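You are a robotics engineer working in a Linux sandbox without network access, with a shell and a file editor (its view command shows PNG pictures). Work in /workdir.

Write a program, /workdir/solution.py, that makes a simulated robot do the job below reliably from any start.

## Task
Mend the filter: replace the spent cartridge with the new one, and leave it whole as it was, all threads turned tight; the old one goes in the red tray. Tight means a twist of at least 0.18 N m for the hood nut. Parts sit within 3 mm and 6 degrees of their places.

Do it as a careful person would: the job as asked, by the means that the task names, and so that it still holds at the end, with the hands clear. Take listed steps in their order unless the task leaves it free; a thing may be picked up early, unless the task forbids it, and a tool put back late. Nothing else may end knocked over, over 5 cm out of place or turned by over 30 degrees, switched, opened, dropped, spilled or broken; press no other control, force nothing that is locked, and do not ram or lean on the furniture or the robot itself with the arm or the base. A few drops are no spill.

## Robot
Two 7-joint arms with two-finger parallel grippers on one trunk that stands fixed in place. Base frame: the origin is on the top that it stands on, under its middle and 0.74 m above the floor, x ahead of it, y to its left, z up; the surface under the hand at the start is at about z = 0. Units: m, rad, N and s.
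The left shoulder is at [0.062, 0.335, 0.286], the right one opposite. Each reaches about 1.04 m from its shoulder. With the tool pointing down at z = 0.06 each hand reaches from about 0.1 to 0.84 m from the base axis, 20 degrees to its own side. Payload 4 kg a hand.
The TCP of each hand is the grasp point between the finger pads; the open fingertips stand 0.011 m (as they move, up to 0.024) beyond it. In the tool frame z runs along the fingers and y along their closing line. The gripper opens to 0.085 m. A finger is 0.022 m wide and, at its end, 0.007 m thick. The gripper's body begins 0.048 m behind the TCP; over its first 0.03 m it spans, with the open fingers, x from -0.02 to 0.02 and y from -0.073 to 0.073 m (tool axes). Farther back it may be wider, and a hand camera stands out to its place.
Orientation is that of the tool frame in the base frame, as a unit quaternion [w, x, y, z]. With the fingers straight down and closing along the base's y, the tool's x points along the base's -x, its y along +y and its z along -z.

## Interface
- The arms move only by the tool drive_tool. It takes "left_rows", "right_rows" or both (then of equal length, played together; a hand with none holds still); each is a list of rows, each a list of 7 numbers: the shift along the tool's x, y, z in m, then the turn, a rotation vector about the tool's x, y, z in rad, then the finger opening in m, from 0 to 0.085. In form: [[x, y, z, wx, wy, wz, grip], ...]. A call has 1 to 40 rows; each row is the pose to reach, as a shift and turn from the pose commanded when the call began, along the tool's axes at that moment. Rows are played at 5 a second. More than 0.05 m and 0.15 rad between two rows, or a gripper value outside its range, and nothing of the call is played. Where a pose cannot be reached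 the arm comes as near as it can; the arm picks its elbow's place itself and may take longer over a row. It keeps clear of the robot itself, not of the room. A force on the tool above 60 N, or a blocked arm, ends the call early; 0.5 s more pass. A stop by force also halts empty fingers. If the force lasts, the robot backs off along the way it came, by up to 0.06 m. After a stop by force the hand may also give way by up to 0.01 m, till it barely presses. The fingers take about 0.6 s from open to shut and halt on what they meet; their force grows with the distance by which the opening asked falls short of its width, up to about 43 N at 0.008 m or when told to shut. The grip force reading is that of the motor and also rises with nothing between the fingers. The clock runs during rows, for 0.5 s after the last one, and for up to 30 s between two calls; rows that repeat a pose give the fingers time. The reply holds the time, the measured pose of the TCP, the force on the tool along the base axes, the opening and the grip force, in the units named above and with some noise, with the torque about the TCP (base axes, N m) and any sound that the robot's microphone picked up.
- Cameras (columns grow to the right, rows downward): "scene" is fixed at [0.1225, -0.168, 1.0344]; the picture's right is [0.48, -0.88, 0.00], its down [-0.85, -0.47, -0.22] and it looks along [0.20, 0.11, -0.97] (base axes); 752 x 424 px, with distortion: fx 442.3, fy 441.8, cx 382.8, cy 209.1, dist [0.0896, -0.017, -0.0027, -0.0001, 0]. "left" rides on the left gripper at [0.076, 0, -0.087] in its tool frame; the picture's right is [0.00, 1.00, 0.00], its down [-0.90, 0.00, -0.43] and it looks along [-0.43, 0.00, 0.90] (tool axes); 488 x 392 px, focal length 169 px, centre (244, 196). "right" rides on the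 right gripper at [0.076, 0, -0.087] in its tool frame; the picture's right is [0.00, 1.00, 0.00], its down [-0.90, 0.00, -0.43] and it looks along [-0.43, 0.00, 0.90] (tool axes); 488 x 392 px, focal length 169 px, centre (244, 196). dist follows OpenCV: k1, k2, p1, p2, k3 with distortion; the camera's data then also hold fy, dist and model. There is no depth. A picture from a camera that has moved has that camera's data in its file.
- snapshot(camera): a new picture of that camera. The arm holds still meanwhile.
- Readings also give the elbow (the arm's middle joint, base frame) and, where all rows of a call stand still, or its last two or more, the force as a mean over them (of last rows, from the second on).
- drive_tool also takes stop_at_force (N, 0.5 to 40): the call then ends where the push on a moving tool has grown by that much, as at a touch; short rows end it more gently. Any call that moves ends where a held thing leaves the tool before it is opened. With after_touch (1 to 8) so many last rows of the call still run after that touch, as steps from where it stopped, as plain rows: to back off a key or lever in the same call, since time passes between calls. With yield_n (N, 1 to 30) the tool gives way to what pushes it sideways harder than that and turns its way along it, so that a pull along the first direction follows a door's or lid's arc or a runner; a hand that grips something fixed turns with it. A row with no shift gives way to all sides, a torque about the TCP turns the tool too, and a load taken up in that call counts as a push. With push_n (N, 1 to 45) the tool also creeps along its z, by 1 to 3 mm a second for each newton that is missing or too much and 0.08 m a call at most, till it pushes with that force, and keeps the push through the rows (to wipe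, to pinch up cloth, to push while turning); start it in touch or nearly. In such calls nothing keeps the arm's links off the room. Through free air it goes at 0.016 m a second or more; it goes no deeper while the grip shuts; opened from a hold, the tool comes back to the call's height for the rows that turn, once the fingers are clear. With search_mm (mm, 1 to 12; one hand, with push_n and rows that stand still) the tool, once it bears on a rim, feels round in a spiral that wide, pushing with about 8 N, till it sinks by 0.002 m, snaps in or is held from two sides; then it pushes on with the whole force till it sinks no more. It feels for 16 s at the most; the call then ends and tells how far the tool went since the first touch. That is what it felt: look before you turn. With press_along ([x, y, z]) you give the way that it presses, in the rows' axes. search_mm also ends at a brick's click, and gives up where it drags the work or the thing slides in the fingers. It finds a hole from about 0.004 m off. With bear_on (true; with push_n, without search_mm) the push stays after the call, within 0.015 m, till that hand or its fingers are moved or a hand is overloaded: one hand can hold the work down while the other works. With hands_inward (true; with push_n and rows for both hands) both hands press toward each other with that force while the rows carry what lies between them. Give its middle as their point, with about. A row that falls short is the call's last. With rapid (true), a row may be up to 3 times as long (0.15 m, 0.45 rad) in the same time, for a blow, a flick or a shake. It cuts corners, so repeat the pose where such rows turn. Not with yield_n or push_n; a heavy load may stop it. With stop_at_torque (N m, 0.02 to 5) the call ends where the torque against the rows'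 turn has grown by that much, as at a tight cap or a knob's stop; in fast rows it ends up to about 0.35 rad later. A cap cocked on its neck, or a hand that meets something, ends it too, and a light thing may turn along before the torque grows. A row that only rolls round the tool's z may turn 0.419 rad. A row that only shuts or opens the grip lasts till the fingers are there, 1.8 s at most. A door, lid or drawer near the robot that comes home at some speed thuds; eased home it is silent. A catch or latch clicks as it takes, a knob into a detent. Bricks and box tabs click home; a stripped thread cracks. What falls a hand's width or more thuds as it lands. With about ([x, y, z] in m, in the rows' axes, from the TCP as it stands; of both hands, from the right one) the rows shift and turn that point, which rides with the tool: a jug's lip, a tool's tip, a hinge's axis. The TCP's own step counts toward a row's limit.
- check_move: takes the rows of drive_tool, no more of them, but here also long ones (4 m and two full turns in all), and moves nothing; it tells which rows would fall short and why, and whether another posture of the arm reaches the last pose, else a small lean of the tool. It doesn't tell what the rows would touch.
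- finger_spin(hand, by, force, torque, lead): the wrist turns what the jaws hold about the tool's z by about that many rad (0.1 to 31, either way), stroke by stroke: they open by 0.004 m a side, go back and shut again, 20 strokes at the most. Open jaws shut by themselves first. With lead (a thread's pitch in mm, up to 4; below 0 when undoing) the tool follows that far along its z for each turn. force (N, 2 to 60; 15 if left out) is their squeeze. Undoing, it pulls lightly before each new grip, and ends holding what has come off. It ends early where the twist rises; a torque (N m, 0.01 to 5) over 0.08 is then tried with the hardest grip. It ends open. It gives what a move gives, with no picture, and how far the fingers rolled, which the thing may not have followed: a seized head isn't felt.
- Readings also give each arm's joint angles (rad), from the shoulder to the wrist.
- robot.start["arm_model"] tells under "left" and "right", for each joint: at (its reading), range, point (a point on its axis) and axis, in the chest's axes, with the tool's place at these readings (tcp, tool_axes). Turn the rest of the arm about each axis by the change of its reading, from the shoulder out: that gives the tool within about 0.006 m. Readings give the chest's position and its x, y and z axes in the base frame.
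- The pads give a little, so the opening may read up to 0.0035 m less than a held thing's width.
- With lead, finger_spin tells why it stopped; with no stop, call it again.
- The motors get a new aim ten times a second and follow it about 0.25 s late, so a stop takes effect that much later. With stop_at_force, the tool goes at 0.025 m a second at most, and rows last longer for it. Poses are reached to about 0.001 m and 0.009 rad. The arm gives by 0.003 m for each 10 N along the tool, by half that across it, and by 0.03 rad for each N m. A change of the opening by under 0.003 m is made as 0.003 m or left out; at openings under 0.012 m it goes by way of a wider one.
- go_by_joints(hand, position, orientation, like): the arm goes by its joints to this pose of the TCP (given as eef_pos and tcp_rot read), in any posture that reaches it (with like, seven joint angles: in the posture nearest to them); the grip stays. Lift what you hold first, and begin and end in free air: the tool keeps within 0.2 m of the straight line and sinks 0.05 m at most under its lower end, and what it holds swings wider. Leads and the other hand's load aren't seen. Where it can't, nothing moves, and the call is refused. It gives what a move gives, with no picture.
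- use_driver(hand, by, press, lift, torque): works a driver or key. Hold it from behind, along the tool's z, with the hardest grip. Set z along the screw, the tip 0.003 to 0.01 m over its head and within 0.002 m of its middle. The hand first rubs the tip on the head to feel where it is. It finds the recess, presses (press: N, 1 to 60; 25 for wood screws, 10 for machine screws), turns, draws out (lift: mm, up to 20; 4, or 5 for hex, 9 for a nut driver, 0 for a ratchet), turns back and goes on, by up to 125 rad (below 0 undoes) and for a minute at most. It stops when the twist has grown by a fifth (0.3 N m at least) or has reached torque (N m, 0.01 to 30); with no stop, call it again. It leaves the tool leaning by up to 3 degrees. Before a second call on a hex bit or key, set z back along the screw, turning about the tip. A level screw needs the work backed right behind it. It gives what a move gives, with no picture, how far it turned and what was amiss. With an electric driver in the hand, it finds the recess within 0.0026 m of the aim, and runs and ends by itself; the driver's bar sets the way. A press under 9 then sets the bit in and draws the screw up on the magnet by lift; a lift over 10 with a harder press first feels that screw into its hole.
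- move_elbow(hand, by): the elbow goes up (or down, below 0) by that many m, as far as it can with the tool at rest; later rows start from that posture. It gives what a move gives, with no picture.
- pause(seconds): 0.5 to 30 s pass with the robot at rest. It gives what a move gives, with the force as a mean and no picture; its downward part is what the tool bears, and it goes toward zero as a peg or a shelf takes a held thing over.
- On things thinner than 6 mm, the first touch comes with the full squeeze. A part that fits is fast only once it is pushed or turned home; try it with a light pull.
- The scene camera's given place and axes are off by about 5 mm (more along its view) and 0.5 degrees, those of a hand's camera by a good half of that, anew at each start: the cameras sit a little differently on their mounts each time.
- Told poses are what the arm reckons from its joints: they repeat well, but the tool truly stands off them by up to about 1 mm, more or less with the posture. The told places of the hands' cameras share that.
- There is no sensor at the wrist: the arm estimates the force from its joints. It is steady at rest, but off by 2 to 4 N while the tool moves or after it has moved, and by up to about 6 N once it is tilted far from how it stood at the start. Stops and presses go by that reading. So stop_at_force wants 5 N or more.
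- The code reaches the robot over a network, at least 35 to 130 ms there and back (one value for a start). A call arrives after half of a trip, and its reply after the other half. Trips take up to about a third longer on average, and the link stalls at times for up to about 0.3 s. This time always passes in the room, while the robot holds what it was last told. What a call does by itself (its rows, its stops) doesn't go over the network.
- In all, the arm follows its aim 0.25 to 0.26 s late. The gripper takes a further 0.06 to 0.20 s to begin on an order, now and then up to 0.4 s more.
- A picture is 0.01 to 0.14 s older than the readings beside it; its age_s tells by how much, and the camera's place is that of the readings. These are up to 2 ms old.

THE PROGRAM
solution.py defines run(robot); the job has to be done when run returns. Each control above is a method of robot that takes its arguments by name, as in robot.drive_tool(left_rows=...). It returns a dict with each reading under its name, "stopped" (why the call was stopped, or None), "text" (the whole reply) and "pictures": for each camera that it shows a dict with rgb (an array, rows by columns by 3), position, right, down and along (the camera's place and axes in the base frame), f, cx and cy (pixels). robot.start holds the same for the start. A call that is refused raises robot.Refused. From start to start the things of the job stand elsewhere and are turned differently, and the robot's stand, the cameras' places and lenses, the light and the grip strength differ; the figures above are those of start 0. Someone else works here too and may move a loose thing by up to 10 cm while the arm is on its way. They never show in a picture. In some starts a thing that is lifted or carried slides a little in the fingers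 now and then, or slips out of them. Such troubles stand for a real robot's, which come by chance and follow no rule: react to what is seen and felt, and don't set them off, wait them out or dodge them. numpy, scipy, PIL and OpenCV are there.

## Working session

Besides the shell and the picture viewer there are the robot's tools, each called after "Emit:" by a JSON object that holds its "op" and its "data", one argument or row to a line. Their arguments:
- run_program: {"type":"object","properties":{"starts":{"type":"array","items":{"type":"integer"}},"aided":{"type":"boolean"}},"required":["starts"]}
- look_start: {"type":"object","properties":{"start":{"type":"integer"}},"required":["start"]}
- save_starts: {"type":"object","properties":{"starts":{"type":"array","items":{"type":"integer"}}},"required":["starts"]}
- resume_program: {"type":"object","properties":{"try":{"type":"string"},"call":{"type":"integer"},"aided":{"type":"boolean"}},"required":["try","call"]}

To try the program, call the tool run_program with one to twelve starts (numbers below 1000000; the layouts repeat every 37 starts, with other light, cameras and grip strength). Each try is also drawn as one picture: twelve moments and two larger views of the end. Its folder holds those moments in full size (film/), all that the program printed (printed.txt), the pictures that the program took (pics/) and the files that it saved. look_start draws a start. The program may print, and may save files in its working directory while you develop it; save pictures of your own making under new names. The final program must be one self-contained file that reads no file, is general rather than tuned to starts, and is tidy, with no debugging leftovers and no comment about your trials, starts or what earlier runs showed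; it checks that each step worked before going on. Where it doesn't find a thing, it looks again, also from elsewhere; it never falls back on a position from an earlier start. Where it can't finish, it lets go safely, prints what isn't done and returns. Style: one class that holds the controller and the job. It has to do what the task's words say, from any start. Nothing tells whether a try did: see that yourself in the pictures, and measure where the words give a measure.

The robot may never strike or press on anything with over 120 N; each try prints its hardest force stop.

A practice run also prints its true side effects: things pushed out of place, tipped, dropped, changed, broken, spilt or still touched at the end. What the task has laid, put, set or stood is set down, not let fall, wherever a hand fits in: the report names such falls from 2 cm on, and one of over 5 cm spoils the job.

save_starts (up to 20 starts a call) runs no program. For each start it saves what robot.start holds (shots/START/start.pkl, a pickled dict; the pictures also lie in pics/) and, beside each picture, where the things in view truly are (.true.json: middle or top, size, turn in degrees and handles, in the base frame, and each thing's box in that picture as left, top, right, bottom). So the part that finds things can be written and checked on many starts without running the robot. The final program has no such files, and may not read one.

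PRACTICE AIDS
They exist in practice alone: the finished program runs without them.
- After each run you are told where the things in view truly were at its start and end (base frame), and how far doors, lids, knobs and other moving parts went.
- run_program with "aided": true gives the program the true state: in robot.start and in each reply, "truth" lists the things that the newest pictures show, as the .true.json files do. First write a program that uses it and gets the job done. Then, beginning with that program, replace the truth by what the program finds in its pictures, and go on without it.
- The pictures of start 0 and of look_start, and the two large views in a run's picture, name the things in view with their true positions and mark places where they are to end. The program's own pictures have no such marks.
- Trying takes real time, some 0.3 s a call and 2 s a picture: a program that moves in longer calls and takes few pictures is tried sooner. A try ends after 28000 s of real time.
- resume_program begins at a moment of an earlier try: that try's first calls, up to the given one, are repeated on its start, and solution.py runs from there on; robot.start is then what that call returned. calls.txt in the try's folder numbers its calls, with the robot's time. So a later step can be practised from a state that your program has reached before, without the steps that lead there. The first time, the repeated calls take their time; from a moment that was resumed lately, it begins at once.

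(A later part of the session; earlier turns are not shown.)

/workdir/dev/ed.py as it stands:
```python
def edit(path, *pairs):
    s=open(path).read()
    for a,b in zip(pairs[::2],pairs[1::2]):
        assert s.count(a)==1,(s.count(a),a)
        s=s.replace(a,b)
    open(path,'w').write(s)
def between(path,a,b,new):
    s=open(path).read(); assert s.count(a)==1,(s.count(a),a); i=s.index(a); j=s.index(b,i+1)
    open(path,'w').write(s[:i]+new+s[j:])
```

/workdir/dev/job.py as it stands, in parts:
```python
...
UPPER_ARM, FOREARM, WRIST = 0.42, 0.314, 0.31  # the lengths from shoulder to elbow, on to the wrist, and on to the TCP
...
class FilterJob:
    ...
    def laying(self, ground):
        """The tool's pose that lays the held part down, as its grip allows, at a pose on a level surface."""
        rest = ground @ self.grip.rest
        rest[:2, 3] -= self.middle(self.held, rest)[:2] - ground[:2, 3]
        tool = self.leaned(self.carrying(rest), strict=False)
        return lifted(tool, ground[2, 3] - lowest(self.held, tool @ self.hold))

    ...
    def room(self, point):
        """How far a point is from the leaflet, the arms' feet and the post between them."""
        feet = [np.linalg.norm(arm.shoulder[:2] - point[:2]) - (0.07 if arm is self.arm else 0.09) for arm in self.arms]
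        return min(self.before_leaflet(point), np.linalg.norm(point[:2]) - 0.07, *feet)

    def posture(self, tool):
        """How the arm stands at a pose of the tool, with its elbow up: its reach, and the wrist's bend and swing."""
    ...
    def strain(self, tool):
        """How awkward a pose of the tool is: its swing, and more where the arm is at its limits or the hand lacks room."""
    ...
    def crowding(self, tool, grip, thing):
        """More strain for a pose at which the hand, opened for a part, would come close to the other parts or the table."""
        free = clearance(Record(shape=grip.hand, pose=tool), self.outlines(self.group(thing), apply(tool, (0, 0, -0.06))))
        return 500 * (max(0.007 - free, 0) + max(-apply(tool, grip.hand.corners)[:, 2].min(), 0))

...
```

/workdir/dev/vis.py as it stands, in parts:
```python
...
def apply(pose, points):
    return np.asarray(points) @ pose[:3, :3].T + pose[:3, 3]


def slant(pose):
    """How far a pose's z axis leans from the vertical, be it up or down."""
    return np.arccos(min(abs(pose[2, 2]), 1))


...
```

```bash
cd /workdir && sed -n 1,270p dev/vis.py
```

```text
"""Replaces the spent cartridge of the fume filter and screws the hood back on."""
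from types import SimpleNamespace as Record

import cv2
import numpy as np
from scipy.spatial import KDTree
from scipy.spatial.transform import Rotation

MM = 1e-3
TURN = 2 * np.pi


# ---------------------------------------------------------------- poses (4 x 4 matrices)

def spin(vector):
    return Rotation.from_rotvec(vector).as_matrix()


def frame(position=(0, 0, 0), axes=None):
    pose = np.eye(4)
    pose[:3, 3] = position
    if axes is not None:
        pose[:3, :3] = axes
    return pose


def upright(x=0.0, y=0.0, z=0.0, yaw=0.0):
    return frame((x, y, z), spin((0, 0, yaw)))


def turned(pose, yaw):
    """The pose turned about the vertical through its own origin."""
    return frame(pose[:3, 3], spin((0, 0, yaw)) @ pose[:3, :3])


def blend(poses, weights=None):
    poses = np.array(poses)
    return frame(np.average(poses[:, :3, 3], 0, weights), Rotation.from_matrix(poses[:, :3, :3]).mean(weights).as_matrix())


def apply(pose, points):
    return np.asarray(points) @ pose[:3, :3].T + pose[:3, 3]


def slant(pose):
    """How far a pose's z axis leans from the vertical, be it up or down."""
    return np.arccos(min(abs(pose[2, 2]), 1))


def heading(pose):
    return np.arctan2(pose[1, 0], pose[0, 0])


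def wrap(angle, period=TURN):
    return (angle + period / 2) % period - period / 2


def gap(a, b):
    """The level distance between two poses."""
    return np.linalg.norm(a[:2, 3] - b[:2, 3])


def ramp(x, zero, one):
    return np.clip((x - zero) / (one - zero), 0, 1)


# ---------------------------------------------------------------- shapes of the parts (mm)

TABLE, HAND, VAGUE, BLUE, ORANGE, RED, TAN, GREEN, DARK, GREY, PALE, BLACK, LETTERS, BRIGHT, PANEL, ROUGH = range(16)
# Each colour as log red/green, log blue/green and log brightness, against the table's grey.
TINT = np.array([(0, 0, 0), (0, 0, -1), (0, 0, 0), (-0.22, 0.23, -0.5), (0.57, -0.5, -0.5), (0.87, 0, -0.5),
                 (0.15, -0.28, -0.2), (-0.18, -0.16, -0.5), (0, 0.04, -0.9), (0, 0.04, -0.9), (0, 0, 0.1),
                 (0, 0.04, -1.7)])
# Hue and its tolerance in degrees, and the least saturation.
HUES = {BLUE: (134, 25, 0.18), ORANGE: (-41, 17, 0.42), RED: (0, 8, 0.45), TAN: (-62, 13, 0.2), GREEN: (-138, 25, 0.15)}


def box(colour, x0, x1, y0, y1, z0, z1):
    (x0, x1), (y0, y1) = sorted((x0, x1)), sorted((y0, y1))
    return colour, np.array([[x0, y0], [x1, y0], [x1, y1], [x0, y1]], float), z0, z1


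def drum(colour, radius, z0, z1, x=0.0, sides=20):
    angles = np.arange(sides) * TURN / sides
    return colour, np.c_[x + radius * np.cos(angles), radius * np.sin(angles)], z0, z1


def shape(solids, spacing=2.5):
    """Turns coloured prisms into bounding planes, for casting rays, and into points along their edges."""
    planes, first, corners, points, tangents = [], [], [], [], []
    for _, polygon, z0, z1 in solids:
        first.append(len(planes))
        planes += [(0, 0, 1, z1), (0, 0, -1, -z0)]
        for a, b in zip(polygon, np.roll(polygon, -1, 0)):
            normal = np.array([b[1] - a[1], a[0] - b[0]]) / np.linalg.norm(b - a)
            planes.append((*normal, 0, normal @ a))
            corners += [(*a, z0), (*a, z1)]
            for p, q in np.array([((*a, z0), (*b, z0)), ((*a, z1), (*b, z1)), ((*a, z0), (*a, z1))]):
                length = np.linalg.norm(q - p)
                count = int(length / spacing + 0.5)
                points += [p + (k + 0.5) / count * (q - p) for k in range(count)]
                tangents += [(q - p) / length] * count
    planes = np.array(planes, float)
    return Record(normals=planes[:, :3], offsets=planes[:, 3] * MM, first=np.array(first),
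                  owner=np.searchsorted(first, np.arange(len(planes)), "right") - 1,
                  colours=np.array([solid[0] for solid in solids]), corners=np.array(corners) * MM,
                  points=np.array(points).reshape(-1, 3) * MM, tangents=np.array(tangents).reshape(-1, 3))


def both(solids):
    return solids(1) + solids(-1)


CELLS = [box(DARK, x - 4.65, x + 4.65, y - 4.65, y + 4.65, 56, 56.05)
         for x in np.arange(-1.5, 2) * 11.25 for y in np.arange(-1.5, 2) * 11.25]
KEY = box(VAGUE, -3, 3, 25, 29, 0, 34)
SHAPES = {
    "tub": shape([box(BLUE, -70.4, 70.4, -40.4, 40.8, 0, 8.3), box(BLUE, -31, 31, -30.6, -26, 8.3, 46),
                  box(BLUE, -31, 31, 31, 34.8, 8.3, 46)]
                 + both(lambda k: [box(BLUE, 26 * k, 31 * k, -26, 31, 8.3, 46), box(BLUE, 5 * k, 26 * k, 26, 31, 8.3, 46),
                                   box(BLUE, 31 * k, 66.6 * k, -8.5, 8.5, 8.3, 46), drum(VAGUE, 3.4, 46, 66, 58 * k, 8)])),
    "hood": shape([box(ORANGE, -30.8, 30.8, -30.8, 30.8, 0, 21.8), box(ORANGE, -23.9, 23.9, -23.8, 23.8, 21.8, 40),
                   box(VAGUE, -21.5, 21.5, -21.5, 21.5, 40, 40.05)]
                  + both(lambda k: [box(ORANGE, 30.8 * k, 66.9 * k, -8.9, 8.9, 0, 6), drum(VAGUE, 4, 6, 6.05, 58 * k, 8)])),
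    "nut": shape([drum(GREY, 12.55, 28.9, 41), drum(GREY, 7.75, 0, 28.9), drum(BLACK, 3.4, 41, 41.05, sides=12)]),
    "new cartridge": shape([box(PALE, -25.1, 25.1, -25.1, 25.1, 0, 56), box(GREEN, -21, 21, -25.15, -25.1, 40.2, 53.8),
                            box(DARK, -22, 22, -22, 22, -0.05, 0), KEY] + CELLS),
    "spent cartridge": shape([box(TAN, -25.1, 25.1, -25.1, 25.1, 0, 56), box(VAGUE, -22, 22, -22, 22, -0.05, 0), KEY]),
    "tray": shape([box(RED, -60, 60, -50, 50, 0, 4)]
                  + both(lambda k: [box(RED, 61 * k, 65 * k, -46, 46, 0, 25), box(RED, -56, 56, 51 * k, 55 * k, 0, 25)])),
    "leaflet": shape([box(PALE, -210, 210, 0, 297, -3, 0), box(BLUE, -190, -85, 148, 195, 0, 0.1),
                      box(BLUE, -52, 52, 25, 62, 0, 0.1), box(ORANGE, -25, 30, 62, 98, 0, 0.1),
                      box(BLUE, 73, 195, 25, 93, 0, 0.1), box(ORANGE, 107, 161, 32, 86, 0, 0.2),
                      box(ORANGE, 115, 160, 185, 212, 0, 0.1)], spacing=12),
}
GRID = shape([box(PALE, -25.1, 25.1, -25.1, 25.1, 55.9, 56)] + CELLS)
LEANING = frame(axes=spin((np.radians(60), 0, 0)))
# How each part is searched for: its telling colours, points of the first of them, the size of that patch and the step,
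# the turn that repeats the part, and the least likeness and share of its outline that count as a find.
LOOKS = {
    "tub": Record(colours=(BLUE,), anchors=[(0, 0, 20)], size=50, step=8, period=np.pi, sure=(0.6, 0.35)),
    "hood": Record(colours=(ORANGE,), anchors=[(0, 0, 25)], size=30, step=6, period=np.pi, sure=(0.6, 0.35)),
    "nut": Record(colours=(GREY,), anchors=[(0, 0, 30)], size=12, step=4, period=TURN, sure=(0.45, 0.6)),
    "new cartridge": Record(colours=(DARK,), anchors=[(0, 0, 56)], size=16, step=2, period=np.pi / 2, sure=(0.48, 0.4)),
    "spent cartridge": Record(colours=(TAN,), anchors=[(0, 0, 40)], size=25, step=6, period=np.pi / 2, sure=(0.6, 0.35)),
    "tray": Record(colours=(RED,), anchors=[(0, 0, 12)], size=45, step=8, period=np.pi, sure=(0.8, 0)),
    "leaflet": Record(colours=(ORANGE, PALE), anchors=[(134, 59, 0), (3, 80, 0)], size=22, step=8, period=TURN, sure=(0.42, 0.3)),
}
# The colour that tells a fallen part, and the size of that patch.
FALLEN = {"hood": (ORANGE, 30), "nut": (GREY, 14), "new cartridge": (BRIGHT, 26), "spent cartridge": (TAN, 26)}
# Marks that tell a part's sides apart: their colour, the way they face, and their spans in x, y and z.
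LABELS = {"tub": (LETTERS, (0, -1, 0), (-22, 22), (-30.6, -30.6), (24, 41)),
          "new cartridge": (GREEN, (0, -1, 0), (-20, 20), (-25.1, -25.1), (41, 53))}
ENDS = [(PANEL, (0, 0, -1), (-15, 15), (-15, 15), (0, 0)), (ROUGH, (0, 0, 1), (-15, 15), (-15, 15), (56, 56))]


def part(kind, pose=None, **more):
    return Record(kind=kind, shape=SHAPES[kind], pose=pose, **{"mounted": False, "fallen": False, "oriented": False, **more})


def lowest(thing, pose):
    return apply(pose, thing.shape.corners)[:, 2].min()


def besides(things, group):
    return [thing for thing in things if all(thing is not member for member in group)]


def place(group, pose):
    """Moves a group of parts as one, so that the first of them is at a pose."""
    motion = pose @ np.linalg.inv(group[0].pose)
    for thing in group:
        thing.pose = motion @ thing.pose


def fingertip(width):
    """How far the fingertips stand beyond the TCP at an opening."""
    return 0.0243 - 0.0572 * (0.996 - np.sqrt(1 - (width / 0.1143 - 0.087) ** 2))


def gripper(tool, width):
    """The gripper and its camera, a little oversize."""
    w, tip = width / 2 / MM, fingertip(width) / MM
    body = [box(HAND, -21, 21, -60, 60, -80, -54), drum(HAND, 44, -250, -72, sides=8), box(HAND, 45, 100, -25, 25, -130, -66)]
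    solids = body + both(lambda k: [
        box(HAND, -12, 12, k * w, k * (w + 14), tip - 40, tip + 1),
        box(HAND, -15, 15, k * (w + 3), k * (w + 33), -60, tip - 38),
        box(HAND, -20, 20, k * max(w - 3, 4), k * (w + 17), -60, tip - 42),
        box(HAND, -20, 20, k * w * 0.75, k * (w + 38), -70, tip - 56)])
    return Record(shape=shape(solids, spacing=1e3), pose=tool)


def clearance(thing, points):
    """About how far the nearest of some points is from a thing; below 0 where one is inside."""
    body = thing.shape
    beyond = apply(np.linalg.inv(thing.pose), points) @ body.normals.T - body.offsets
    return np.maximum.reduceat(beyond, body.first, 1).min()


# ---------------------------------------------------------------- pictures

def make_view(picture, mount=np.eye(4), screens=()):
    """A picture without distortion, with its colours measured against the table; screens are what rides on the hand."""
    rgb = picture["rgb"]
    focal = np.array([picture["f"], picture.get("fy") or picture["f"]], float)
    centre = np.array([picture["cx"], picture["cy"]]) - 0.5
    if picture.get("dist") is not None:
        matrix = np.array([[focal[0], 0, centre[0]], [0, focal[1], centre[1]], [0, 0, 1]])
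        rgb = cv2.undistort(rgb, matrix, np.array(picture["dist"], float))
    rgb = rgb.astype(np.float32)
    axes = Rotation.from_matrix(np.array([picture["right"], picture["down"], picture["along"]]).T).as_matrix()
    told = frame(picture["position"], axes)
    log = np.log(cv2.GaussianBlur(rgb, (0, 0), 0.6) + 8)
    tint = np.dstack([log[..., 0] - log[..., 1], log[..., 2] - log[..., 1], log.mean(2)])
    grey = (np.abs(tint[..., :2]) < 0.3).all(2) & (tint[..., 2] > 4.3) & (tint[..., 2] < 5.25)
    tint -= np.median(tint[grey] if grey.any() else tint.reshape(-1, 3), 0)
    return Record(rgb=rgb, tint=tint, focal=focal, centre=centre, told=told, pose=told @ mount, screens=list(screens))


def project(view, points):
    seen = (points - view.pose[:3, 3]) @ view.pose[:3, :3]
    return seen[..., :2] / np.maximum(seen[..., 2:], 1e-3) * view.focal + view.centre


def rays(view, pixels):
    return np.c_[(pixels - view.centre) / view.focal, np.ones(len(pixels))] @ view.pose[:3, :3].T


def sample(image, pixels):
    pixels = np.ascontiguousarray(pixels, np.float32)
    if pixels.ndim == 2:
        return cv2.remap(image, pixels[None], None, cv2.INTER_LINEAR)[0]
    return cv2.remap(image, pixels, None, cv2.INTER_LINEAR)


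def lattice(*spans):
    return np.stack(np.meshgrid(*spans), -1)


def cast(view, things, pixels):
    """Depth, colour and normal of the first surface behind each pixel, be it a thing's or the table's."""
    eye, ways = view.pose[:3, 3], rays(view, pixels)
    depth = np.minimum(eye[2] / np.maximum(-ways[:, 2], 1e-6), 10.0)
    colour, normal = np.full(len(ways), TABLE), np.tile([0.0, 0, 1], (len(ways), 1))
    for thing in things:
        body = thing.shape
        normals = body.normals @ thing.pose[:3, :3].T
        slope = ways @ normals.T
        slope[np.abs(slope) < 1e-9] = 1e-9
        reach = (body.offsets - normals @ (eye - thing.pose[:3, 3])) / slope
        entry = np.where(slope < 0, reach, -1.0)
        near = np.maximum.reduceat(entry, body.first, 1)
        far = np.minimum.reduceat(np.where(slope > 0, reach, 1e9), body.first, 1)
        near[(near >= far) | (near < 0)] = 1e9
        hit = np.flatnonzero(near.min(1) < depth)
        solid = near[hit].argmin(1)
        face = np.where(body.owner == solid[:, None], entry[hit], -2).argmax(1)
        depth[hit], colour[hit], normal[hit] = near[hit, solid], body.colours[solid], normals[face]
    return Record(depth=depth, colour=colour, normal=normal, point=eye + ways * depth[:, None])


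def likeness(view, colour):
    """How much each pixel looks like a colour, from 0 to 1."""
    red, blue, light = np.moveaxis(view.tint, 2, 0)
    saturation = np.hypot(red, blue)
    if colour == DARK:
        return ramp(saturation, 0.35, 0.2) * ramp(light, 0.5, -1.3)
    if colour == GREY:
        return ramp(saturation, 0.35, 0.2) * ramp(cv2.morphologyEx(light, cv2.MORPH_BLACKHAT, np.ones((45, 45))), 0.1, 0.45)
    if colour == BRIGHT:
```

```bash
cd /workdir && sed -n 270,530p dev/vis.py; cat dev/plan.py; cat dev/exp_drop.py; cat dev/devtail.py; cat dev/mk.sh
```

```text
    if colour == BRIGHT:
        plain = ((saturation < 0.14) & (light > -0.6) & (light < 0.3)).astype(np.float32)
        light = light - cv2.blur(light * plain, (91, 91)) / (cv2.blur(plain, (91, 91)) + 1e-3)
        stark = np.maximum(ramp(light, 0.15, 0.35), ramp(light, -0.5, -0.8)) * ramp(saturation, 0.25, 0.15)
        return cv2.morphologyEx(np.maximum(stark, likeness(view, GREEN)), cv2.MORPH_CLOSE, np.ones((3, 3)))
    if colour in (PANEL, ROUGH):
        rough = ramp(cv2.morphologyEx(light, cv2.MORPH_GRADIENT, np.ones((3, 3))), 0.12, 0.3)
        return ramp(saturation, 0.3, 0.2) * (rough / 2 if colour == ROUGH else (1 - rough) * ramp(light, -0.35, -0.7))
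    if colour == LETTERS:
        return ramp(cv2.morphologyEx(light + (2 * blue - red) / 3, cv2.MORPH_TOPHAT, np.ones((5, 5))), 0.1, 0.3)
    if colour == PALE:
        return ramp(saturation, 0.2, 0.1) * ramp(light, -0.6, 0.4)
    hue, tolerance, least = HUES[colour]
    off = np.abs(wrap(np.degrees(np.arctan2(blue, red)) - hue, 360))
    return ramp(off, 1.6 * tolerance, tolerance) * ramp(saturation, 0.55 * least, least)


def open_pixels(view, screens):
    """1 where none of the screens is in the picture, else 0."""
    height, width = view.rgb.shape[:2]
    pixels = lattice(np.arange(1.5, width, 4), np.arange(1.5, height, 4))
    free = cast(view, screens, pixels.reshape(-1, 2)).colour.reshape(pixels.shape[:2]) == TABLE
    free = cv2.resize(free.astype(np.float32), (width, height), interpolation=cv2.INTER_NEAREST)
    return free * (view.rgb.max(2) > 0)


# ---------------------------------------------------------------- finding a part by its colours

def colour_maps(view, colours, screens):
    layers = [open_pixels(view, screens)] + [cv2.GaussianBlur(likeness(view, c), (0, 0), 0.7) for c in colours]
    return Record(view=view, colours=colours, image=np.dstack(layers).astype(np.float32))


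def agreement(maps, group, shifts):
    """How well the colours of a group of parts agree with a picture's, for each of some shifts of the group."""
    corners = project(maps.view, np.vstack([apply(t.pose, t.shape.corners) for t in group]))
    low, high = corners.min(0), corners.max(0)
    bare = group[0].shape is GRID
    margin = 0 if bare else 0.15 * (high - low).max()
    hit = cast(maps.view, group, lattice(*np.linspace(low - margin, high + margin, 26).T).reshape(-1, 2))
    if BRIGHT in maps.colours:
        hit.colour = np.where(hit.colour == TABLE, TABLE, np.where(hit.normal[:, 2] > 0.6, BRIGHT, VAGUE))
    used = (hit.colour != VAGUE) & ~(bare & (hit.colour == TABLE))
    if used.sum() < 20:
        return np.zeros(len(shifts))
    seen = sample(maps.image, project(maps.view, hit.point[used] + shifts[:, None]))
    weight = seen[..., 0]
    total = weight.sum(1, keepdims=True) + 1e-6
    scores = 0
    for k, colour in enumerate(maps.colours):
        wanted = (hit.colour[used] == colour) | ((colour == GREY) & (hit.colour[used] == BLACK))
        a, b = (x - (weight * x).sum(1, keepdims=True) / total for x in (wanted[None], seen[..., k + 1]))
        spread = ((weight * a * a).sum(1) + 1e-6) * ((weight * b * b).sum(1) + 0.004 * total[:, 0])
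        scores = scores + (weight * a * b).sum(1) / np.sqrt(spread) * ramp(weight @ wanted / max(wanted.sum(), 1), 0.1, 0.6)
    return scores / len(maps.colours)


def blobs(all_maps, looks, height, centre, radius, count):
    """The places at a height and near a centre where a patch of the first colour stands out."""
    cell = max(0.0015, 0.5 * looks.step * MM)
    span = np.arange(-radius, radius, cell)
    places = np.dstack([lattice(centre[0] + span, centre[1] + span), np.full((len(span),) * 2, height)])
    seen = np.array([sample(maps.image, project(maps.view, places)) for maps in all_maps])
    plan = seen[..., 1]
    if all_maps[0].colours[0] == DARK:
        plan = np.array([cv2.morphologyEx(-layer, cv2.MORPH_TOPHAT, np.ones((5, 5))) for layer in plan])
    plan = (plan * seen[..., 0]).sum(0) / np.maximum(seen[..., 0].sum(0), (len(all_maps) + 1) / 2)
    sigma = 0.7 * looks.size * MM / cell
    peak = cv2.GaussianBlur(plan, (0, 0), sigma) - cv2.GaussianBlur(plan, (0, 0), 2 * sigma)
    tops = np.argwhere((peak == cv2.dilate(peak, np.ones((int(2 * sigma) | 1,) * 2))) & (peak > 0.008))
    return [places[i, j] for i, j in sorted(tops, key=lambda ij: -peak[tuple(ij)])[:count]]


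def search(view, group, screens, centre=None, radius=0.0):
    """The likeliest poses on the table for the first of a group of parts, each with its likeness.

    It is sought within the radius of the centre, or else right around where it is thought to be."""
    lead = group[0]
    looks = LOOKS[lead.kind]
    colours = list(dict.fromkeys(c for t in group if t is lead or t.kind == "tub" for c in LOOKS[t.kind].colours))
    maps = colour_maps(view, colours, screens)
    rides = [(GRID if t.kind == "new cartridge" and t is lead else t.shape, np.linalg.inv(lead.pose) @ t.pose) for t in group]
    span = np.arange(-4, 5) if looks.step > 3 else np.arange(-8, 9)
    steps = lattice(span, span, [0]).reshape(-1, 3) * looks.step * MM

    def best(poses, shifts):
        scores = np.array([agreement(maps, [Record(shape=body, pose=pose @ ride) for body, ride in rides], shifts) for pose in poses])
        i, j = np.unravel_index(scores.argmax(), scores.shape)
        return scores[i, j], frame(shifts[j]) @ poses[i]

    def polish(pose, scale):
        return best([turned(pose, yaw * scale) for yaw in yaws(0.25, 0.12)], steps * scale)

    def yaws(most, step):
        return [0] if lead.kind == "nut" else np.arange(-int(most / step), int(most / step) + 1) * step

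    starts = [polish(lead.pose, 1.0)[1]] if centre is None else []
    for anchor in np.array(looks.anchors) * MM if centre is not None else ():
        poses = [turned(lead.pose, yaw) for yaw in yaws(looks.period / 2 + 0.08, 0.16)]
        for blob in blobs([maps], looks, apply(lead.pose, anchor)[2], centre, radius, 6):
            starts.append(best([frame(blob - apply(pose, anchor)) @ pose for pose in poses], steps)[1])
    found = sorted((polish(polish(pose, 0.5)[1], 0.2) for pose in starts), key=lambda r: -r[0])[:3]
    return found + ([best([lead.pose], np.zeros((1, 3)))] if centre is None else [])


def search_fallen(views, thing, screens, centre, radius):
    """The likeliest poses, in any attitude and at any height, for a part that has fallen near a centre."""
    colour, size = FALLEN[thing.kind]
    all_maps = [colour_maps(view, [colour], view.screens + screens) for view in views]
    middle = frame((0, 0, thing.shape.corners[:, 2].max() / 2))
    steps = lattice(*[np.arange(-2, 3)] * 3).reshape(-1, 3) * size * MM / 4
    chance = np.random.default_rng(0)

    def best(pose, scale):
        """Shifts a pose of the part's middle to where it agrees best."""
        foot = pose @ np.linalg.inv(middle)
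        shifts = steps * scale + (0, 0, max(-lowest(thing, foot), 0))
        shifts = shifts[shifts[:, 2] >= -lowest(thing, foot) - MM]
        scores = np.mean([agreement(maps, [Record(shape=thing.shape, pose=frame(shifts[0]) @ foot)], shifts - shifts[0])
                          for maps in all_maps], 0)
        return scores.max(), frame(shifts[scores.argmax()]) @ pose

    def climb(found, count, scale):
        for _ in range(count):
            found = max(found, best(found[1] @ frame(axes=spin(chance.normal(0, 0.3 * scale, 3))), scale), key=lambda r: r[0])
        return found

    attitudes = [spin((0, 0, yaw)) @ spin((tip, 0, 0)) for tip in (0, np.pi / 2, np.pi) for yaw in np.arange(0, TURN, 0.4)]
    attitudes += list(Rotation.random(40, random_state=0).as_matrix())
    places = [blob for height in (0.02, 0.06) for blob in blobs(all_maps, Record(size=size, step=4), height, centre, radius, 2)]
    found = [best(frame(blob, axes), 1.0) for blob in places for axes in attitudes]
    for keep, count, scale in ((12, 8, 0.6), (6, 12, 0.3), (3, 15, 0.12)):
        found = [climb(one, count, scale) for one in sorted(found, key=lambda r: -r[0])[:keep]]
    return [(score, pose @ np.linalg.inv(middle)) for score, pose in found]


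def mark_shares(view, scene, mark, poses):
    """How much of a mark on a part shows where it would be, for each of some poses of the part."""
    colour, facing, *spans = mark
    image, shares = likeness(view, colour).astype(np.float32), []
    spots = lattice(*[np.linspace(low, high, int((high - low) / 2.5) + 1) for low, high in spans]).reshape(-1, 3) * MM
    for pose in poses:
        points = apply(pose, spots)
        pixels, way = project(view, points), view.pose[:3, 3] - points.mean(0)
        if way @ pose[:3, :3] @ facing < 0.15 * np.linalg.norm(way):
            shares.append(0.0)
        else:
            shows = cast(view, scene + view.screens, pixels).depth > (points - view.pose[:3, 3]) @ view.pose[:3, 2] - 0.02
            shares.append((sample(image, pixels).ravel() * shows).mean())
    return np.array(shares)


def face_up(views, others, thing, pose):
    """The ways of turning a cartridge within its outline that are worth trying."""
    middle = frame((0, 0, 0.028))
    poses = [pose @ middle @ frame(axes=axes) @ np.linalg.inv(middle) for axes in Rotation.create_group("O").as_matrix()]
    if thing.kind == "spent cartridge":
        return sorted(poses, key=lambda pose: -round(pose[2, 2], 6))[:12:4]
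    return [poses[sum(mark_shares(view, others, mark, poses) for view in views for mark in ENDS + [LABELS[thing.kind]]).argmax()]]


def bare_table(view, places):
    """Which of these level places show as plain table."""
    light = cv2.GaussianBlur(view.tint[..., 2], (0, 0), 0.8)
    rough = cv2.morphologyEx(light, cv2.MORPH_GRADIENT, np.ones((3, 3)))
    plain = (np.hypot(view.tint[..., 0], view.tint[..., 1]) < 0.14) & (light > -0.6) & (light < 0.3) & (rough < 0.12)
    points = np.dstack([places, np.zeros(places.shape[:2])])
    near = np.linalg.norm(points - view.pose[:3, 3], axis=2) < 0.003 * view.focal[0]
    return near & (sample(plain * open_pixels(view, view.screens), project(view, points)) > 0.9)


# ---------------------------------------------------------------- measuring a part by its edges

def outline(view, scene, thing):
    """The points on a part's edges that show in the picture, with their normals and the colours on both sides."""
    points = apply(thing.pose, thing.shape.points)
    pixels = project(view, points)
    along = project(view, points + thing.shape.tangents @ thing.pose[:3, :3].T * MM) - pixels
    length = np.linalg.norm(along, axis=1)
    depth = (points - view.pose[:3, 3]) @ view.pose[:3, 2]
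    facing = length * depth / view.focal[0] / MM
    inside = (pixels > 4).all(1) & (pixels < np.array(view.rgb.shape[1::-1]) - 5).all(1)
    k = np.flatnonzero(inside & (depth > 0.02) & (facing > 0.3))
    across = along[k][:, ::-1] * (1, -1) / length[k, None]
    a, b = (cast(view, scene + view.screens, pixels[k] + side * across) for side in (-0.05, 0.05))
    ridge = ((a.normal * b.normal).sum(1) < 0.8) & (((b.normal - a.normal) * (b.point - a.point)).sum(1) > 0)
    shows = (np.abs(np.minimum(a.depth, b.depth) - depth[k]) < 0.0006) \
        & ((a.colour != b.colour) | (np.abs(a.depth - b.depth) > 0.002) | ridge) \
        & ~np.isin(a.colour, (HAND, VAGUE)) & ~np.isin(b.colour, (HAND, VAGUE))
    k = k[shows]
    return Record(points=points[k], pixels=pixels[k], across=across[shows], change=TINT[b.colour[shows]] - TINT[a.colour[shows]],
                  weight=np.minimum(facing[k], 1))


def match(view, edge, reach):
    """How many pixels across from each outline point a fitting edge lies in the picture, and how clear it is."""
    offsets = np.arange(-reach - 2, reach + 2.01, 0.5)
    line = edge.pixels[:, None] + offsets[:, None] * edge.across[:, None]
    rgb = sum(sample(view.rgb, line + k * edge.across[:, None, ::-1] * (1, -1)) for k in (-1, 0, 1)) / 3
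    slope = np.sqrt(((rgb[:, 2:] - rgb[:, :-2]) ** 2).mean(2))
    tint = sample(view.tint, line)
    change, wanted = tint[:, 8:] - tint[:, :-8], edge.change.copy()
    wanted[np.hypot(wanted[:, 0], wanted[:, 1]) > 0.1, 2] = 0
    fitting = ramp((change * wanted[:, None]).sum(2) / ((wanted ** 2).sum(1)[:, None] + 1e-6), 0.1, 0.35)
    crease = np.linalg.norm(wanted, axis=1) < 0.15
    fitting[crease] = 0.6 * ramp(np.hypot(change[crease, :, 0], change[crease, :, 1]), 0.35, 0.15)
    here, before, after, offsets = slope[:, 3:-3], slope[:, 2:-4], slope[:, 4:-2], offsets[4:-4]
    clear = fitting * here ** 2 / (here ** 2 + 36) * ((here >= before) & (here > after))
    pick = np.arange(len(clear)), (clear * np.sqrt(here) * np.exp(-(offsets / reach) ** 2)).argmax(1)
    here, before, after = here[pick], before[pick], after[pick]
    return offsets[pick[1]] + 0.25 * np.clip((after - before) / np.maximum(2 * here - before - after, 1e-3), -1, 1), clear[pick]


def fit(views, scene, movers, reaches=(4, 3, 2, 2, 1.5)):
    """Moves groups of parts or cameras till the parts' outlines lie on the edges in the pictures.

    Each mover is a group and how far it is likely to be off, along and about its axes. Each moved part is left with
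    `fitted`, the share of its outline that was found."""
    spread = np.concatenate([np.array(s, float) for _, s in movers]) + 1e-7
    total = np.zeros(len(spread))
    things = [t for t in scene if any(t is member for group, _ in movers for member in group)]
    for reach in reaches:
        slopes, offsets, weights = [np.zeros((0, len(spread)))], [np.zeros(0)], [np.zeros(0)]
        for thing in things:
            found = shown = 0.0
            for view in views:
                edge = outline(view, scene, thing)
                if not len(edge.points):
                    continue
                offset, clear = match(view, edge, reach)
                seen = (edge.points - view.pose[:3, 3]) @ view.pose[:3, :3]
                across = edge.across * view.focal
                pull = np.c_[across, -(across * seen[:, :2]).sum(1) / seen[:, 2]] / seen[:, 2:] @ view.pose[:3, :3].T
                slope = np.zeros((len(pull), len(spread)))
                for i, (group, _) in enumerate(movers):
                    for member, anchor, sign in ((thing, group[0].pose, 1), (view, view.pose, -1)):
                        if any(member is other for other in group):
                            lever = np.cross(edge.points - anchor[:3, 3], pull)
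                            slope[:, 6 * i:6 * i + 6] = sign * np.c_[pull @ anchor[:3, :3], lever @ anchor[:3, :3]]
                slopes.append(slope)
                offsets.append(offset)
                weights.append(clear * edge.weight)
                found += edge.weight @ ((clear > 0.2) & (np.abs(offset) < 1))
                shown += edge.weight.sum()
            thing.fitted = found / max(shown, 20)
        slope, offset, weight = np.vstack(slopes), np.concatenate(offsets), np.concatenate(weights)
        step = np.zeros(len(spread))
        for soft in np.geomspace(reach, 0.3 * reach, 6):
            w = weight / (1 + ((offset - slope @ step) / soft) ** 2) ** 2
            step = np.linalg.solve(slope.T @ (slope * w[:, None]) + np.diag(spread ** -2.0),
                                   slope.T @ (w * offset) - total / spread ** 2)
        total += step
        for (group, _), change in zip(movers, step.reshape(-1, 6)):
            motion = frame(change[:3], spin(change[3:]))
            shared = group[0].pose @ motion @ np.linalg.inv(group[0].pose)
            for member in group:
                member.pose = shared @ member.pose if hasattr(member, "shape") else member.pose @ motion
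"""plays the righting of fallen parts without physics: plan.py first last"""
import sys,json,time,pickle; sys.path.insert(0,'/workdir/dev')
import numpy as np
from ov import posed
exec(open('/workdir/dev/vis.py').read()+open('/workdir/dev/job.py').read())
np.set_printoptions(precision=2,suppress=True)
class P(FilterJob):
    def stow(s,*a): pass
    def calibrate(s): pass
    def set_down(s,ground):
        t=s.laying(ground); s.log.append('lay[%.1f+%.1f]'%(s.strain(t),s.crowding(t,s.grip,s.held))); s.worst=max(s.worst,s.strain(t)+s.crowding(t,s.grip,s.held))
        th=s.held; th.pose=t@s.hold; s.held=None; th.fallen=s.grip.lean>=90
        if th.kind=='nut' and th.fallen: th.pose=lie(th,np.arctan2(th.pose[1,2],th.pose[0,2])+np.pi/2,np.radians(81),0,s.middle(th))
def lie(th,yaw,tip,roll,at):
    p=frame(axes=spin((0,0,yaw))@spin((tip,0,0))@spin((0,0,roll))); p[:2,3]=at[:2]-FilterJob.middle(th,p)[:2]; p[2,3]=-lowest(th,p); return p
for k in range(int(sys.argv[1]),int(sys.argv[2])+1):
    st=pickle.load(open(f'/workdir/shots/{k}/start.pkl','rb')); T=json.load(open(f'/workdir/shots/{k}/pics/000_scene.true.json'))['things']
    for c in('left','right'): T+=json.load(open(f'/workdir/shots/{k}/pics/000_{c}.true.json'))['things']
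    by={t['name']:t for t in T}; j=P(Record(start=st)); pics=st['pictures']
    if not all(n in by for n in('filter tub','red tray','new cartridge')): continue
    j.surveyed=[make_view(pics['scene'])]+[make_view(pics[a.name],screens=[gripper(a.tool,a.width)]) for a in j.arms]
    j.spot(j.leaflet,j.surveyed,.8); j.tub.pose=posed(by['filter tub']); j.new.pose=posed(by['new cartridge'])
    t=by['red tray']; j.tray.pose=upright(*t.get('centre',t.get('top'))[:2],0,np.radians(t['yaw']))
    rng=np.random.default_rng(k); new0=j.new.pose
    for th in (j.nuts[0],j.hood,j.new):
        for t in (j.hood,*j.nuts,j.spent): t.pose=j.tub.pose@t.seat; t.mounted=True
        j.new.pose=new0; j.arm=None; j.choose_arm(j.tub,j.tray,j.new); th.mounted=False; j.log=[]; j.worst=0; t0=time.time()
        while True:
            at=j.tub.pose[:3,3]+np.r_[rng.uniform(-.18,.18,2),0]; tip=np.pi if rng.random()<.25 else np.radians(81) if th.kind=='nut' else np.pi/2
            th.pose=lie(th,rng.uniform(0,TURN),tip,0 if th.kind!='new cartridge' else rng.choice([0,1,3])*np.pi/2,at)
            if j.room(at)>.03 and min(clearance(o,apply(th.pose,th.shape.points)) for o in besides(j.scene(),[th]))>.002 and gap(th.pose,j.tray.pose)>.09: break
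        th.fallen=True
        try:
          for c in range(5):
            j.choose_arm(th,th); g=min(GRIPS[th.kind],key=lambda g:j.awkwardness(th,th.pose,g)); j.grip=g; tool=j.leaned(th.pose@g.pose)
            j.log.append('%s%d[%.1f+%.1f]'%(j.arm.name[0],g.lean,j.strain(tool),j.crowding(tool,g,th))); j.worst=max(j.worst,j.strain(tool)+j.crowding(tool,g,th)); j.arm.tool=tool; j.take(th); j.park()
            if not th.fallen: break
        except RuntimeError as e: j.log.append(str(e))
        print(k,th.kind[:4],'BAD' if th.fallen or j.worst>4.5 else 'ok ',at[:2],*j.log,'%.0fs'%(time.time()-t0),flush=True)
class Exp(Dev):
    scramble = False
    def awkwardness(s, thing, pose, grip):
        return super().awkwardness(thing, pose, grip) - (1.5 * grip.detour if s.scramble and grip.lean % 90 else 0)
    def toss(s, thing):
        if thing.fallen: s.locate(thing)
        if not thing.mounted: thing.fallen = True; s.scramble = True
        try: s.pick(thing, thing)
        finally: s.scramble = False
        r = s.rng; spot = s.tub.pose @ upright(*r.uniform(-.11, .11, 2))
        tools = [s.over(spot, swing=w) @ frame(axes=spin((r.normal(0, .15), k * .8, 0))) for k in (-1, 1) for w in (-1.5, 1.5, r.uniform(-1, 1))]
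        s.travel(min(tools, key=lambda t: (t @ s.hold)[2, 2] * 3 + s.strain(t)))
        s.held = None; s.roll(0, .085); s.robot.P('TOSSED', thing.kind)
        thing.pose, thing.fallen = levelled(thing.pose), True
    def run(s):
        seed = int(abs(s.robot.start['left_eef_pos'][0]) * 1e4 + s.robot.start['pictures']['scene']['f'] * 10); s.rng = np.random.default_rng(seed)
        s.insist('survey', s.survey)
        for thing, n in PLAN(s, seed):
            if n == 0: s.insist('aside', s.put_aside, thing); continue
            if n < 0: s.insist('toss', s.toss, thing); s.insist('discard', s.discard); continue
            for _ in range(n): s.insist('toss ' + thing.kind, s.toss, thing)
            ok = s.insist('stand ' + thing.kind, s.stand_up, thing); s.robot.P('RESULT', ok, s.err(thing))
            if not ok: s.give_up()
            if s.robot.t > 1000: break
    def insist(s, name, step, *things):
        s.robot.P('STEP', name)
        for attempt in range(3):
            try:
                if attempt: s.draw_back()
                step(*things); return True
            except (RuntimeError, s.robot.Refused) as e: s.robot.P('TROUBLE', e, [f.name for f in traceback.extract_tb(e.__traceback__)][1:])
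        return False
def run(robot): Exp(Tap(robot)).run()
def PLAN(s, seed):
    if seed % 2: return [(s.new, 1), (s.new, 2), (s.nuts[0], 1), (s.nuts[0], 2), (s.new, 1)]
    return [(s.nuts[0], 1), (s.nuts[1], 0), (s.hood, 2), (s.spent, -1), (s.hood, 1), (s.new, 1)]


# ---- development only
import pickle, time, os, traceback
T0 = time.time()
class Tap:
    def __init__(s, robot):
        s.r = robot; s.start = robot.start; s.Refused = robot.Refused; s.n = 0; s.truth = robot.start.get('truth'); s.t = 0
        s.f = open('trace.pkl', 'wb'); pickle.dump(('start', {}, robot.start), s.f); s.log = open('log.txt', 'w')
    def __getattr__(s, name):
        def call(**kw):
            s.n += 1
            try: r = getattr(s.r, name)(**kw)
            except s.Refused as e:
                s.P('REFUSED', name, e); pickle.dump((name, kw, str(e)), s.f); raise
            pickle.dump((name, kw, r), s.f); s.f.flush()
            s.t = r.get('time', s.t)
            if name == 'snapshot': s.truth = r.get('truth')
            if name == 'drive_tool':
                h = 'left' if 'left_rows' in kw else 'right'; rows = kw[h + '_rows']
                extra = [l for l in r['text'].split('\n') if not l.startswith(('left', 'right', 'chest', 'time')) or 'out of reach' in l]
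                s.P('   .', h[0], len(rows), np.round(rows[-1], 4).tolist(), {k: v for k, v in kw.items() if 'rows' not in k} or '', '->', r[h + '_eef_pos'],
                    'w', r[h + '_width'], 'g', r[h + '_grasp_force'], 'F', r[h + '_ft_force'], 'T', r[h + '_wrist_torque'][2], 'j7', r[h + '_joint angles'][6], *extra)
            return r
        return call
    def P(s, *a): print('%d %.1f' % (s.n, s.t), *a, '@%d/%d' % (time.time() - T0, time.process_time()), file=s.log, flush=True)
NM = {'tub': 'filter tub', 'hood': 'fan hood', 'nut': 'hood nut', 'tray': 'red tray', 'leaflet': 'fume filter leaflet'}
MID = {'tub': (0, 0, .033), 'hood': (0, 0, .02), 'nut': (0, 0, .0205), 'new cartridge': (0, .002, .028), 'spent cartridge': (0, .002, .028), 'tray': (0, 0, .004), 'leaflet': (0, .15, 0)}
class Dev(FilterJob):
    def err(s, t):
        if t.pose is None: return t.kind + ' None'
        c = apply(t.pose, MID[t.kind]); out = '%s %s %.1f tilt%.1f f%.2f' % (t.kind[:5], np.round(c * 1e3, 1).tolist(), np.degrees(heading(t.pose)), np.degrees(np.arccos(np.clip(t.pose[2, 2], -1, 1))), getattr(t, 'fitted', 0))
        T = s.robot.truth or []; T = T['things'] if isinstance(T, dict) else T
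        T = [x for x in T if x['name'] == NM.get(t.kind, t.kind)]
        if T:
            x = min(T, key=lambda x: np.linalg.norm(c - x.get('centre', x.get('top'))))
            out += ' ERR %s yaw %s tilt %s' % (np.round((c - x.get('centre', x.get('top'))) * 1e3, 1).tolist(), x['yaw'], x.get('tilt'))
        return out
    def spot(s, thing, views, radius=0.0):
        r = super().spot(thing, views, radius)
        s.robot.P('  spot', radius, r, np.round(SCORES[-len(views):], 2), s.err(s.tub if thing.mounted else thing)); return r
    def gauge(s, view, thing=None, *a):
        try: super().gauge(view, thing, *a)
        finally: s.robot.P('  gauge', s.err(s.tub if thing.mounted else thing) if thing else '', ('| ' + s.err(s.hood)) if thing is s.tub and s.hood.mounted and s.held else '')
    def gauge_hold(s, view):
        r = super().gauge_hold(view); s.robot.P('  hold', s.err(s.held)); return r
    def set_down(s, ground):
        t = s.laying(ground)
        if s.held.fallen: s.robot.P('  LAY', np.round(ground[:2, 3], 3), 'slant %.0f' % np.degrees(slant(t)), np.round(s.posture(t), 2), 'strain %.1f crowd %.1f' % (s.strain(t), s.crowding(t, s.grip, s.held)))
        super().set_down(ground)
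    def bear_down(s, tool):
        r = super().bear_down(tool); s.robot.P('  bear', r, s.held.kind, np.round((s.arm.tool - tool)[:3, 3] * 1e3, 1)); return r
    def seated(s, thing):
        r = super().seated(thing); s.robot.P('  seat', r, s.err(thing)); return r
    def make_out(s, thing, views, *a):
        pickle.dump((s.robot.n, thing.kind, views, [(t.kind, t.pose) for t in besides(s.scene(), [thing])], a, s.robot.truth), open('mo%d.pkl' % s.robot.n, 'wb'))
        r = super().make_out(thing, views, *a); s.robot.P('  LOCATE', '%.2f' % r, len(views), np.round(FS, 2), s.err(thing)); return r
    def squeeze(s, thing, opening):
        if thing.fallen: s.robot.P('  GRIP', thing.kind, s.grip.lean, 'slant %.0f' % np.degrees(slant(s.arm.tool)), np.round(s.posture(s.arm.tool), 2), 'cost %.1f' % s.awkwardness(thing, thing.pose, s.grip))
        super().squeeze(thing, opening)
    def calibrate(s):
        super().calibrate(); m = s.arm.mount
        s.robot.P('  mount', s.arm.name, np.round(m[:3, 3] * 1e3, 1), np.round(Rotation.from_matrix(m[:3, :3]).as_rotvec() * 1e3, 1), np.round(s.arm.camera[:3, 3] * 1e3, 1), s.err(s.tub), s.tub.oriented)
    def insist(s, name, step, *things):
        s.robot.P('STEP', name)
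        def traced(*a):
            try: step(*a)
            except Exception as e:
                s.robot.P('TROUBLE', e, [f.name for f in traceback.extract_tb(e.__traceback__)][1:]); raise
        r = super().insist(name, traced, *things)
        if os.environ.get('STOP', STOP) == name: raise SystemExit
        return r
SCORES = []; _search = search; STOP = ''
def search(*a):
    r = _search(*a); SCORES.append(max([x[0] for x in r] or [0])); return r
FS = []; _sf = search_fallen
def search_fallen(*a):
    r = _sf(*a); FS[:] = [x[0] for x in r]; return r
def run(robot):
    try: Dev(Tap(robot)).run()
    except SystemExit: pass
#!/bin/bash
# mk.sh [dev [stop-step]]
cd /workdir; cat dev/vis.py dev/job.py > solution.py
if [ "$1" = dev ]; then sed "s/STOP = ''/STOP = '$2'/" dev/devtail.py >> solution.py; fi
python -m py_compile solution.py && wc -l solution.py
```

```bash
cd /workdir && python - <<'E'
import sys; sys.path.insert(0,'dev')
from ed import edit
edit('dev/plan.py',"t=s.laying(ground); s.log.append('lay[%.1f+%.1f]'%(s.strain(t),s.crowding(t,s.grip,s.held)))","t=s.laying(ground); s.log.append('lay[%.1f+%.1f]'%(s.strain(t),s.crowding(t,s.grip,s.held))+('%s sl%.0f room%s'%(np.array(s.posture(t)),np.degrees(slant(t)),np.array([min(s.room(p),p[2]) for p in apply(t,[(0.105,0,-0.08),(0,0.075,-0.05),(0,-0.075,-0.05),(0,0,-WRIST)])])) if s.strain(t)>3 else ''))")
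E
python dev/plan.py 0 8
```

```text
0 nut ok  [ 0.29 -0.19] l180[0.2+0.0] lay[0.4+0.0] l90[0.3+0.0] lay[1.5+0.0] l45[1.0+0.0] lay[2.1+0.0] 1s
0 hood ok  [ 0.36 -0.27] l90[0.6+0.0] lay[1.0+0.0] l45[0.5+0.0] lay[2.1+0.0] 0s
0 new  ok  [ 0.37 -0.09] l45[0.6+0.0] lay[2.1+0.0] 0s
1 nut BAD [ 0.21 -0.07] l90[0.7+6.8] lay[1.2+0.0] l45[0.9+0.0] lay[5.6+0.0][ 0.65  1.37 -2.27] sl45 room[0.18 0.08 0.08 0.09] 0s
1 hood BAD [0.21 0.06] l90[0.8+4.8] lay[1.2+0.0] l45[0.8+0.0] lay[5.0+0.0][ 0.57  0.6  -2.25] sl45 room[0.16 0.06 0.06 0.13] 0s
1 new  ok  [ 0.14 -0.08] l135[1.8+0.0] lay[4.4+0.0][ 0.67  1.47 -2.22] sl45 room[0.18 0.09 0.09 0.07] l45[4.0+0.0] lay[3.1+0.0][ 0.68  1.42 -2.15] sl45 room[0.18 0.09 0.09 0.1 ] 0s
2 nut BAD [ 0.26 -0.1 ] l90[0.2+0.0] lay[0.4+0.0] l45[0.1+0.0] lay[11.2+0.0][ 0.58  1.29 -2.54] sl45 room[0.14 0.08 0.08 0.18] 0s
2 hood BAD [0.38 0.05] l180[1.1+0.0] lay[0.2+0.0] l135[1.1+0.0] lay[9.0+0.0][ 0.61  1.39 -2.44] sl45 room[0.1  0.1  0.09 0.19] l45[1.0+0.0] lay[12.2+0.0][ 0.57  1.23 -2.59] sl45 room[0.13 0.06 0.06 0.17] 1s
2 new  BAD [0.18 0.04] l45[0.3+0.0] lay[9.9+0.0][ 0.61  1.37 -2.48] sl45 room[0.12 0.09 0.09 0.17] 0s
3 nut BAD [ 0.15 -0.09] l90[0.2+0.0] lay[1.5+0.0] l45[0.2+0.0] lay[7.0+0.0][ 0.59  1.12 -2.34] sl45 room[0.18 0.08 0.08 0.12] 0s
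3 hood BAD [ 0.15 -0.02] l45[0.3+1.6] lay[6.9+0.0][ 0.6   1.05 -2.34] sl45 room[0.16 0.06 0.06 0.13] 0s
3 new  BAD [ 0.38 -0.14] l90[0.5+0.0] lay[1.3+0.0] l45[0.6+0.0] lay[6.2+0.0][ 0.59  0.99 -2.3 ] sl45 room[0.14 0.09 0.09 0.17] 0s
4 nut ok  [0.38 0.04] l45[0.6+0.0] lay[2.1+0.0] 0s
4 hood BAD [0.48 0.1 ] l90[0.2+0.0] lay[0.2+0.0] l45[0.1+0.0] lay[6.5+0.6][ 0.6   1.05 -2.32] sl45 room[0.16 0.06 0.06 0.15] 0s
4 new  BAD [ 0.31 -0.06] l45[0.5+0.0] lay[4.6+0.0][ 0.63  1.19 -2.22] sl45 room[0.18 0.09 0.09 0.14] 0s
5 nut ok  [0.45 0.02] l90[1.2+0.0] lay[1.4+0.0] l45[0.7+0.0] lay[2.1+0.0] 0s
5 hood ok  [ 0.18 -0.13] l90[0.0+0.0] lay[0.1+0.0] l45[0.0+0.0] lay[2.1+0.0] 0s
5 new  ok  [0.18 0.09] l45[0.2+3.6] lay[2.1+0.0] 0s
6 nut BAD [ 0.3  -0.18] l135[0.8+0.0] lay[6.8+0.0][ 0.7   1.68 -2.32] sl45 room[0.13 0.06 0.06 0.15] l90[1.1+0.0] lay[1.6+0.0] l45[2.3+0.0] lay[6.1+0.0][ 0.58  0.95 -2.3 ] sl45 room[0.12 0.08 0.08 0.19] 1s
6 hood BAD [0.06 0.13] r45[6.0+0.0] lay[2.1+0.0] 0s
6 new  ok  [ 0.07 -0.15] l90[1.1+0.0] lay[0.0+0.0] l45[0.8+0.0] lay[4.0+0.0][ 0.67  1.4  -2.18] sl45 room[0.18 0.09 0.09 0.07] 0s
7 nut BAD [0.54 0.53] l90[0.7+0.0] lay[0.2+0.0] l45[0.1+0.0] lay[15.2+0.0][0.49 1.12 2.73] sl45 room[0.18 0.08 0.08 0.14] 0s
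7 hood BAD [0.42 0.52] l135[2.9+0.0] lay[8.3+0.0][ 0.57  1.11 -2.4 ] sl45 room[0.19 0.1  0.1  0.28] l45[0.7+0.0] lay[9.1+0.0][0.59 1.18 2.44] sl45 room[0.16 0.06 0.06 0.23] 0s
7 new  BAD [0.6  0.37] l90[0.1+0.0] lay[0.1+0.0] l45[0.0+0.0] lay[8.0+0.0][ 0.57  1.04 -2.39] sl45 room[0.18 0.09 0.09 0.27] 0s
8 nut ok  [0.16 0.08] l90[0.7+0.0] lay[1.5+0.0] l45[0.9+0.0] lay[4.0+0.0][ 0.61  0.96 -2.2 ] sl45 room[0.09 0.08 0.08 0.17] 0s
8 hood ok  [ 0.35 -0.13] l45[0.8+0.0] lay[3.4+0.0][ 0.65  1.15 -2.17] sl45 room[0.16 0.06 0.06 0.1 ] 0s
8 new  BAD [ 0.08 -0.1 ] l180[2.1+0.0] lay[0.2+0.0] l135[1.0+0.0] lay[7.6+0.0][ 0.72  1.7  -2.29] sl43 room[0.1  0.08 0.1  0.15] l90[0.3+0.0] lay[3.6+0.0][ 0.61  1.   -2.55] sl0 room[0.13 0.1  0.1  0.21] l45[0.9+0.0] lay[3.0+0.0] 1s
```

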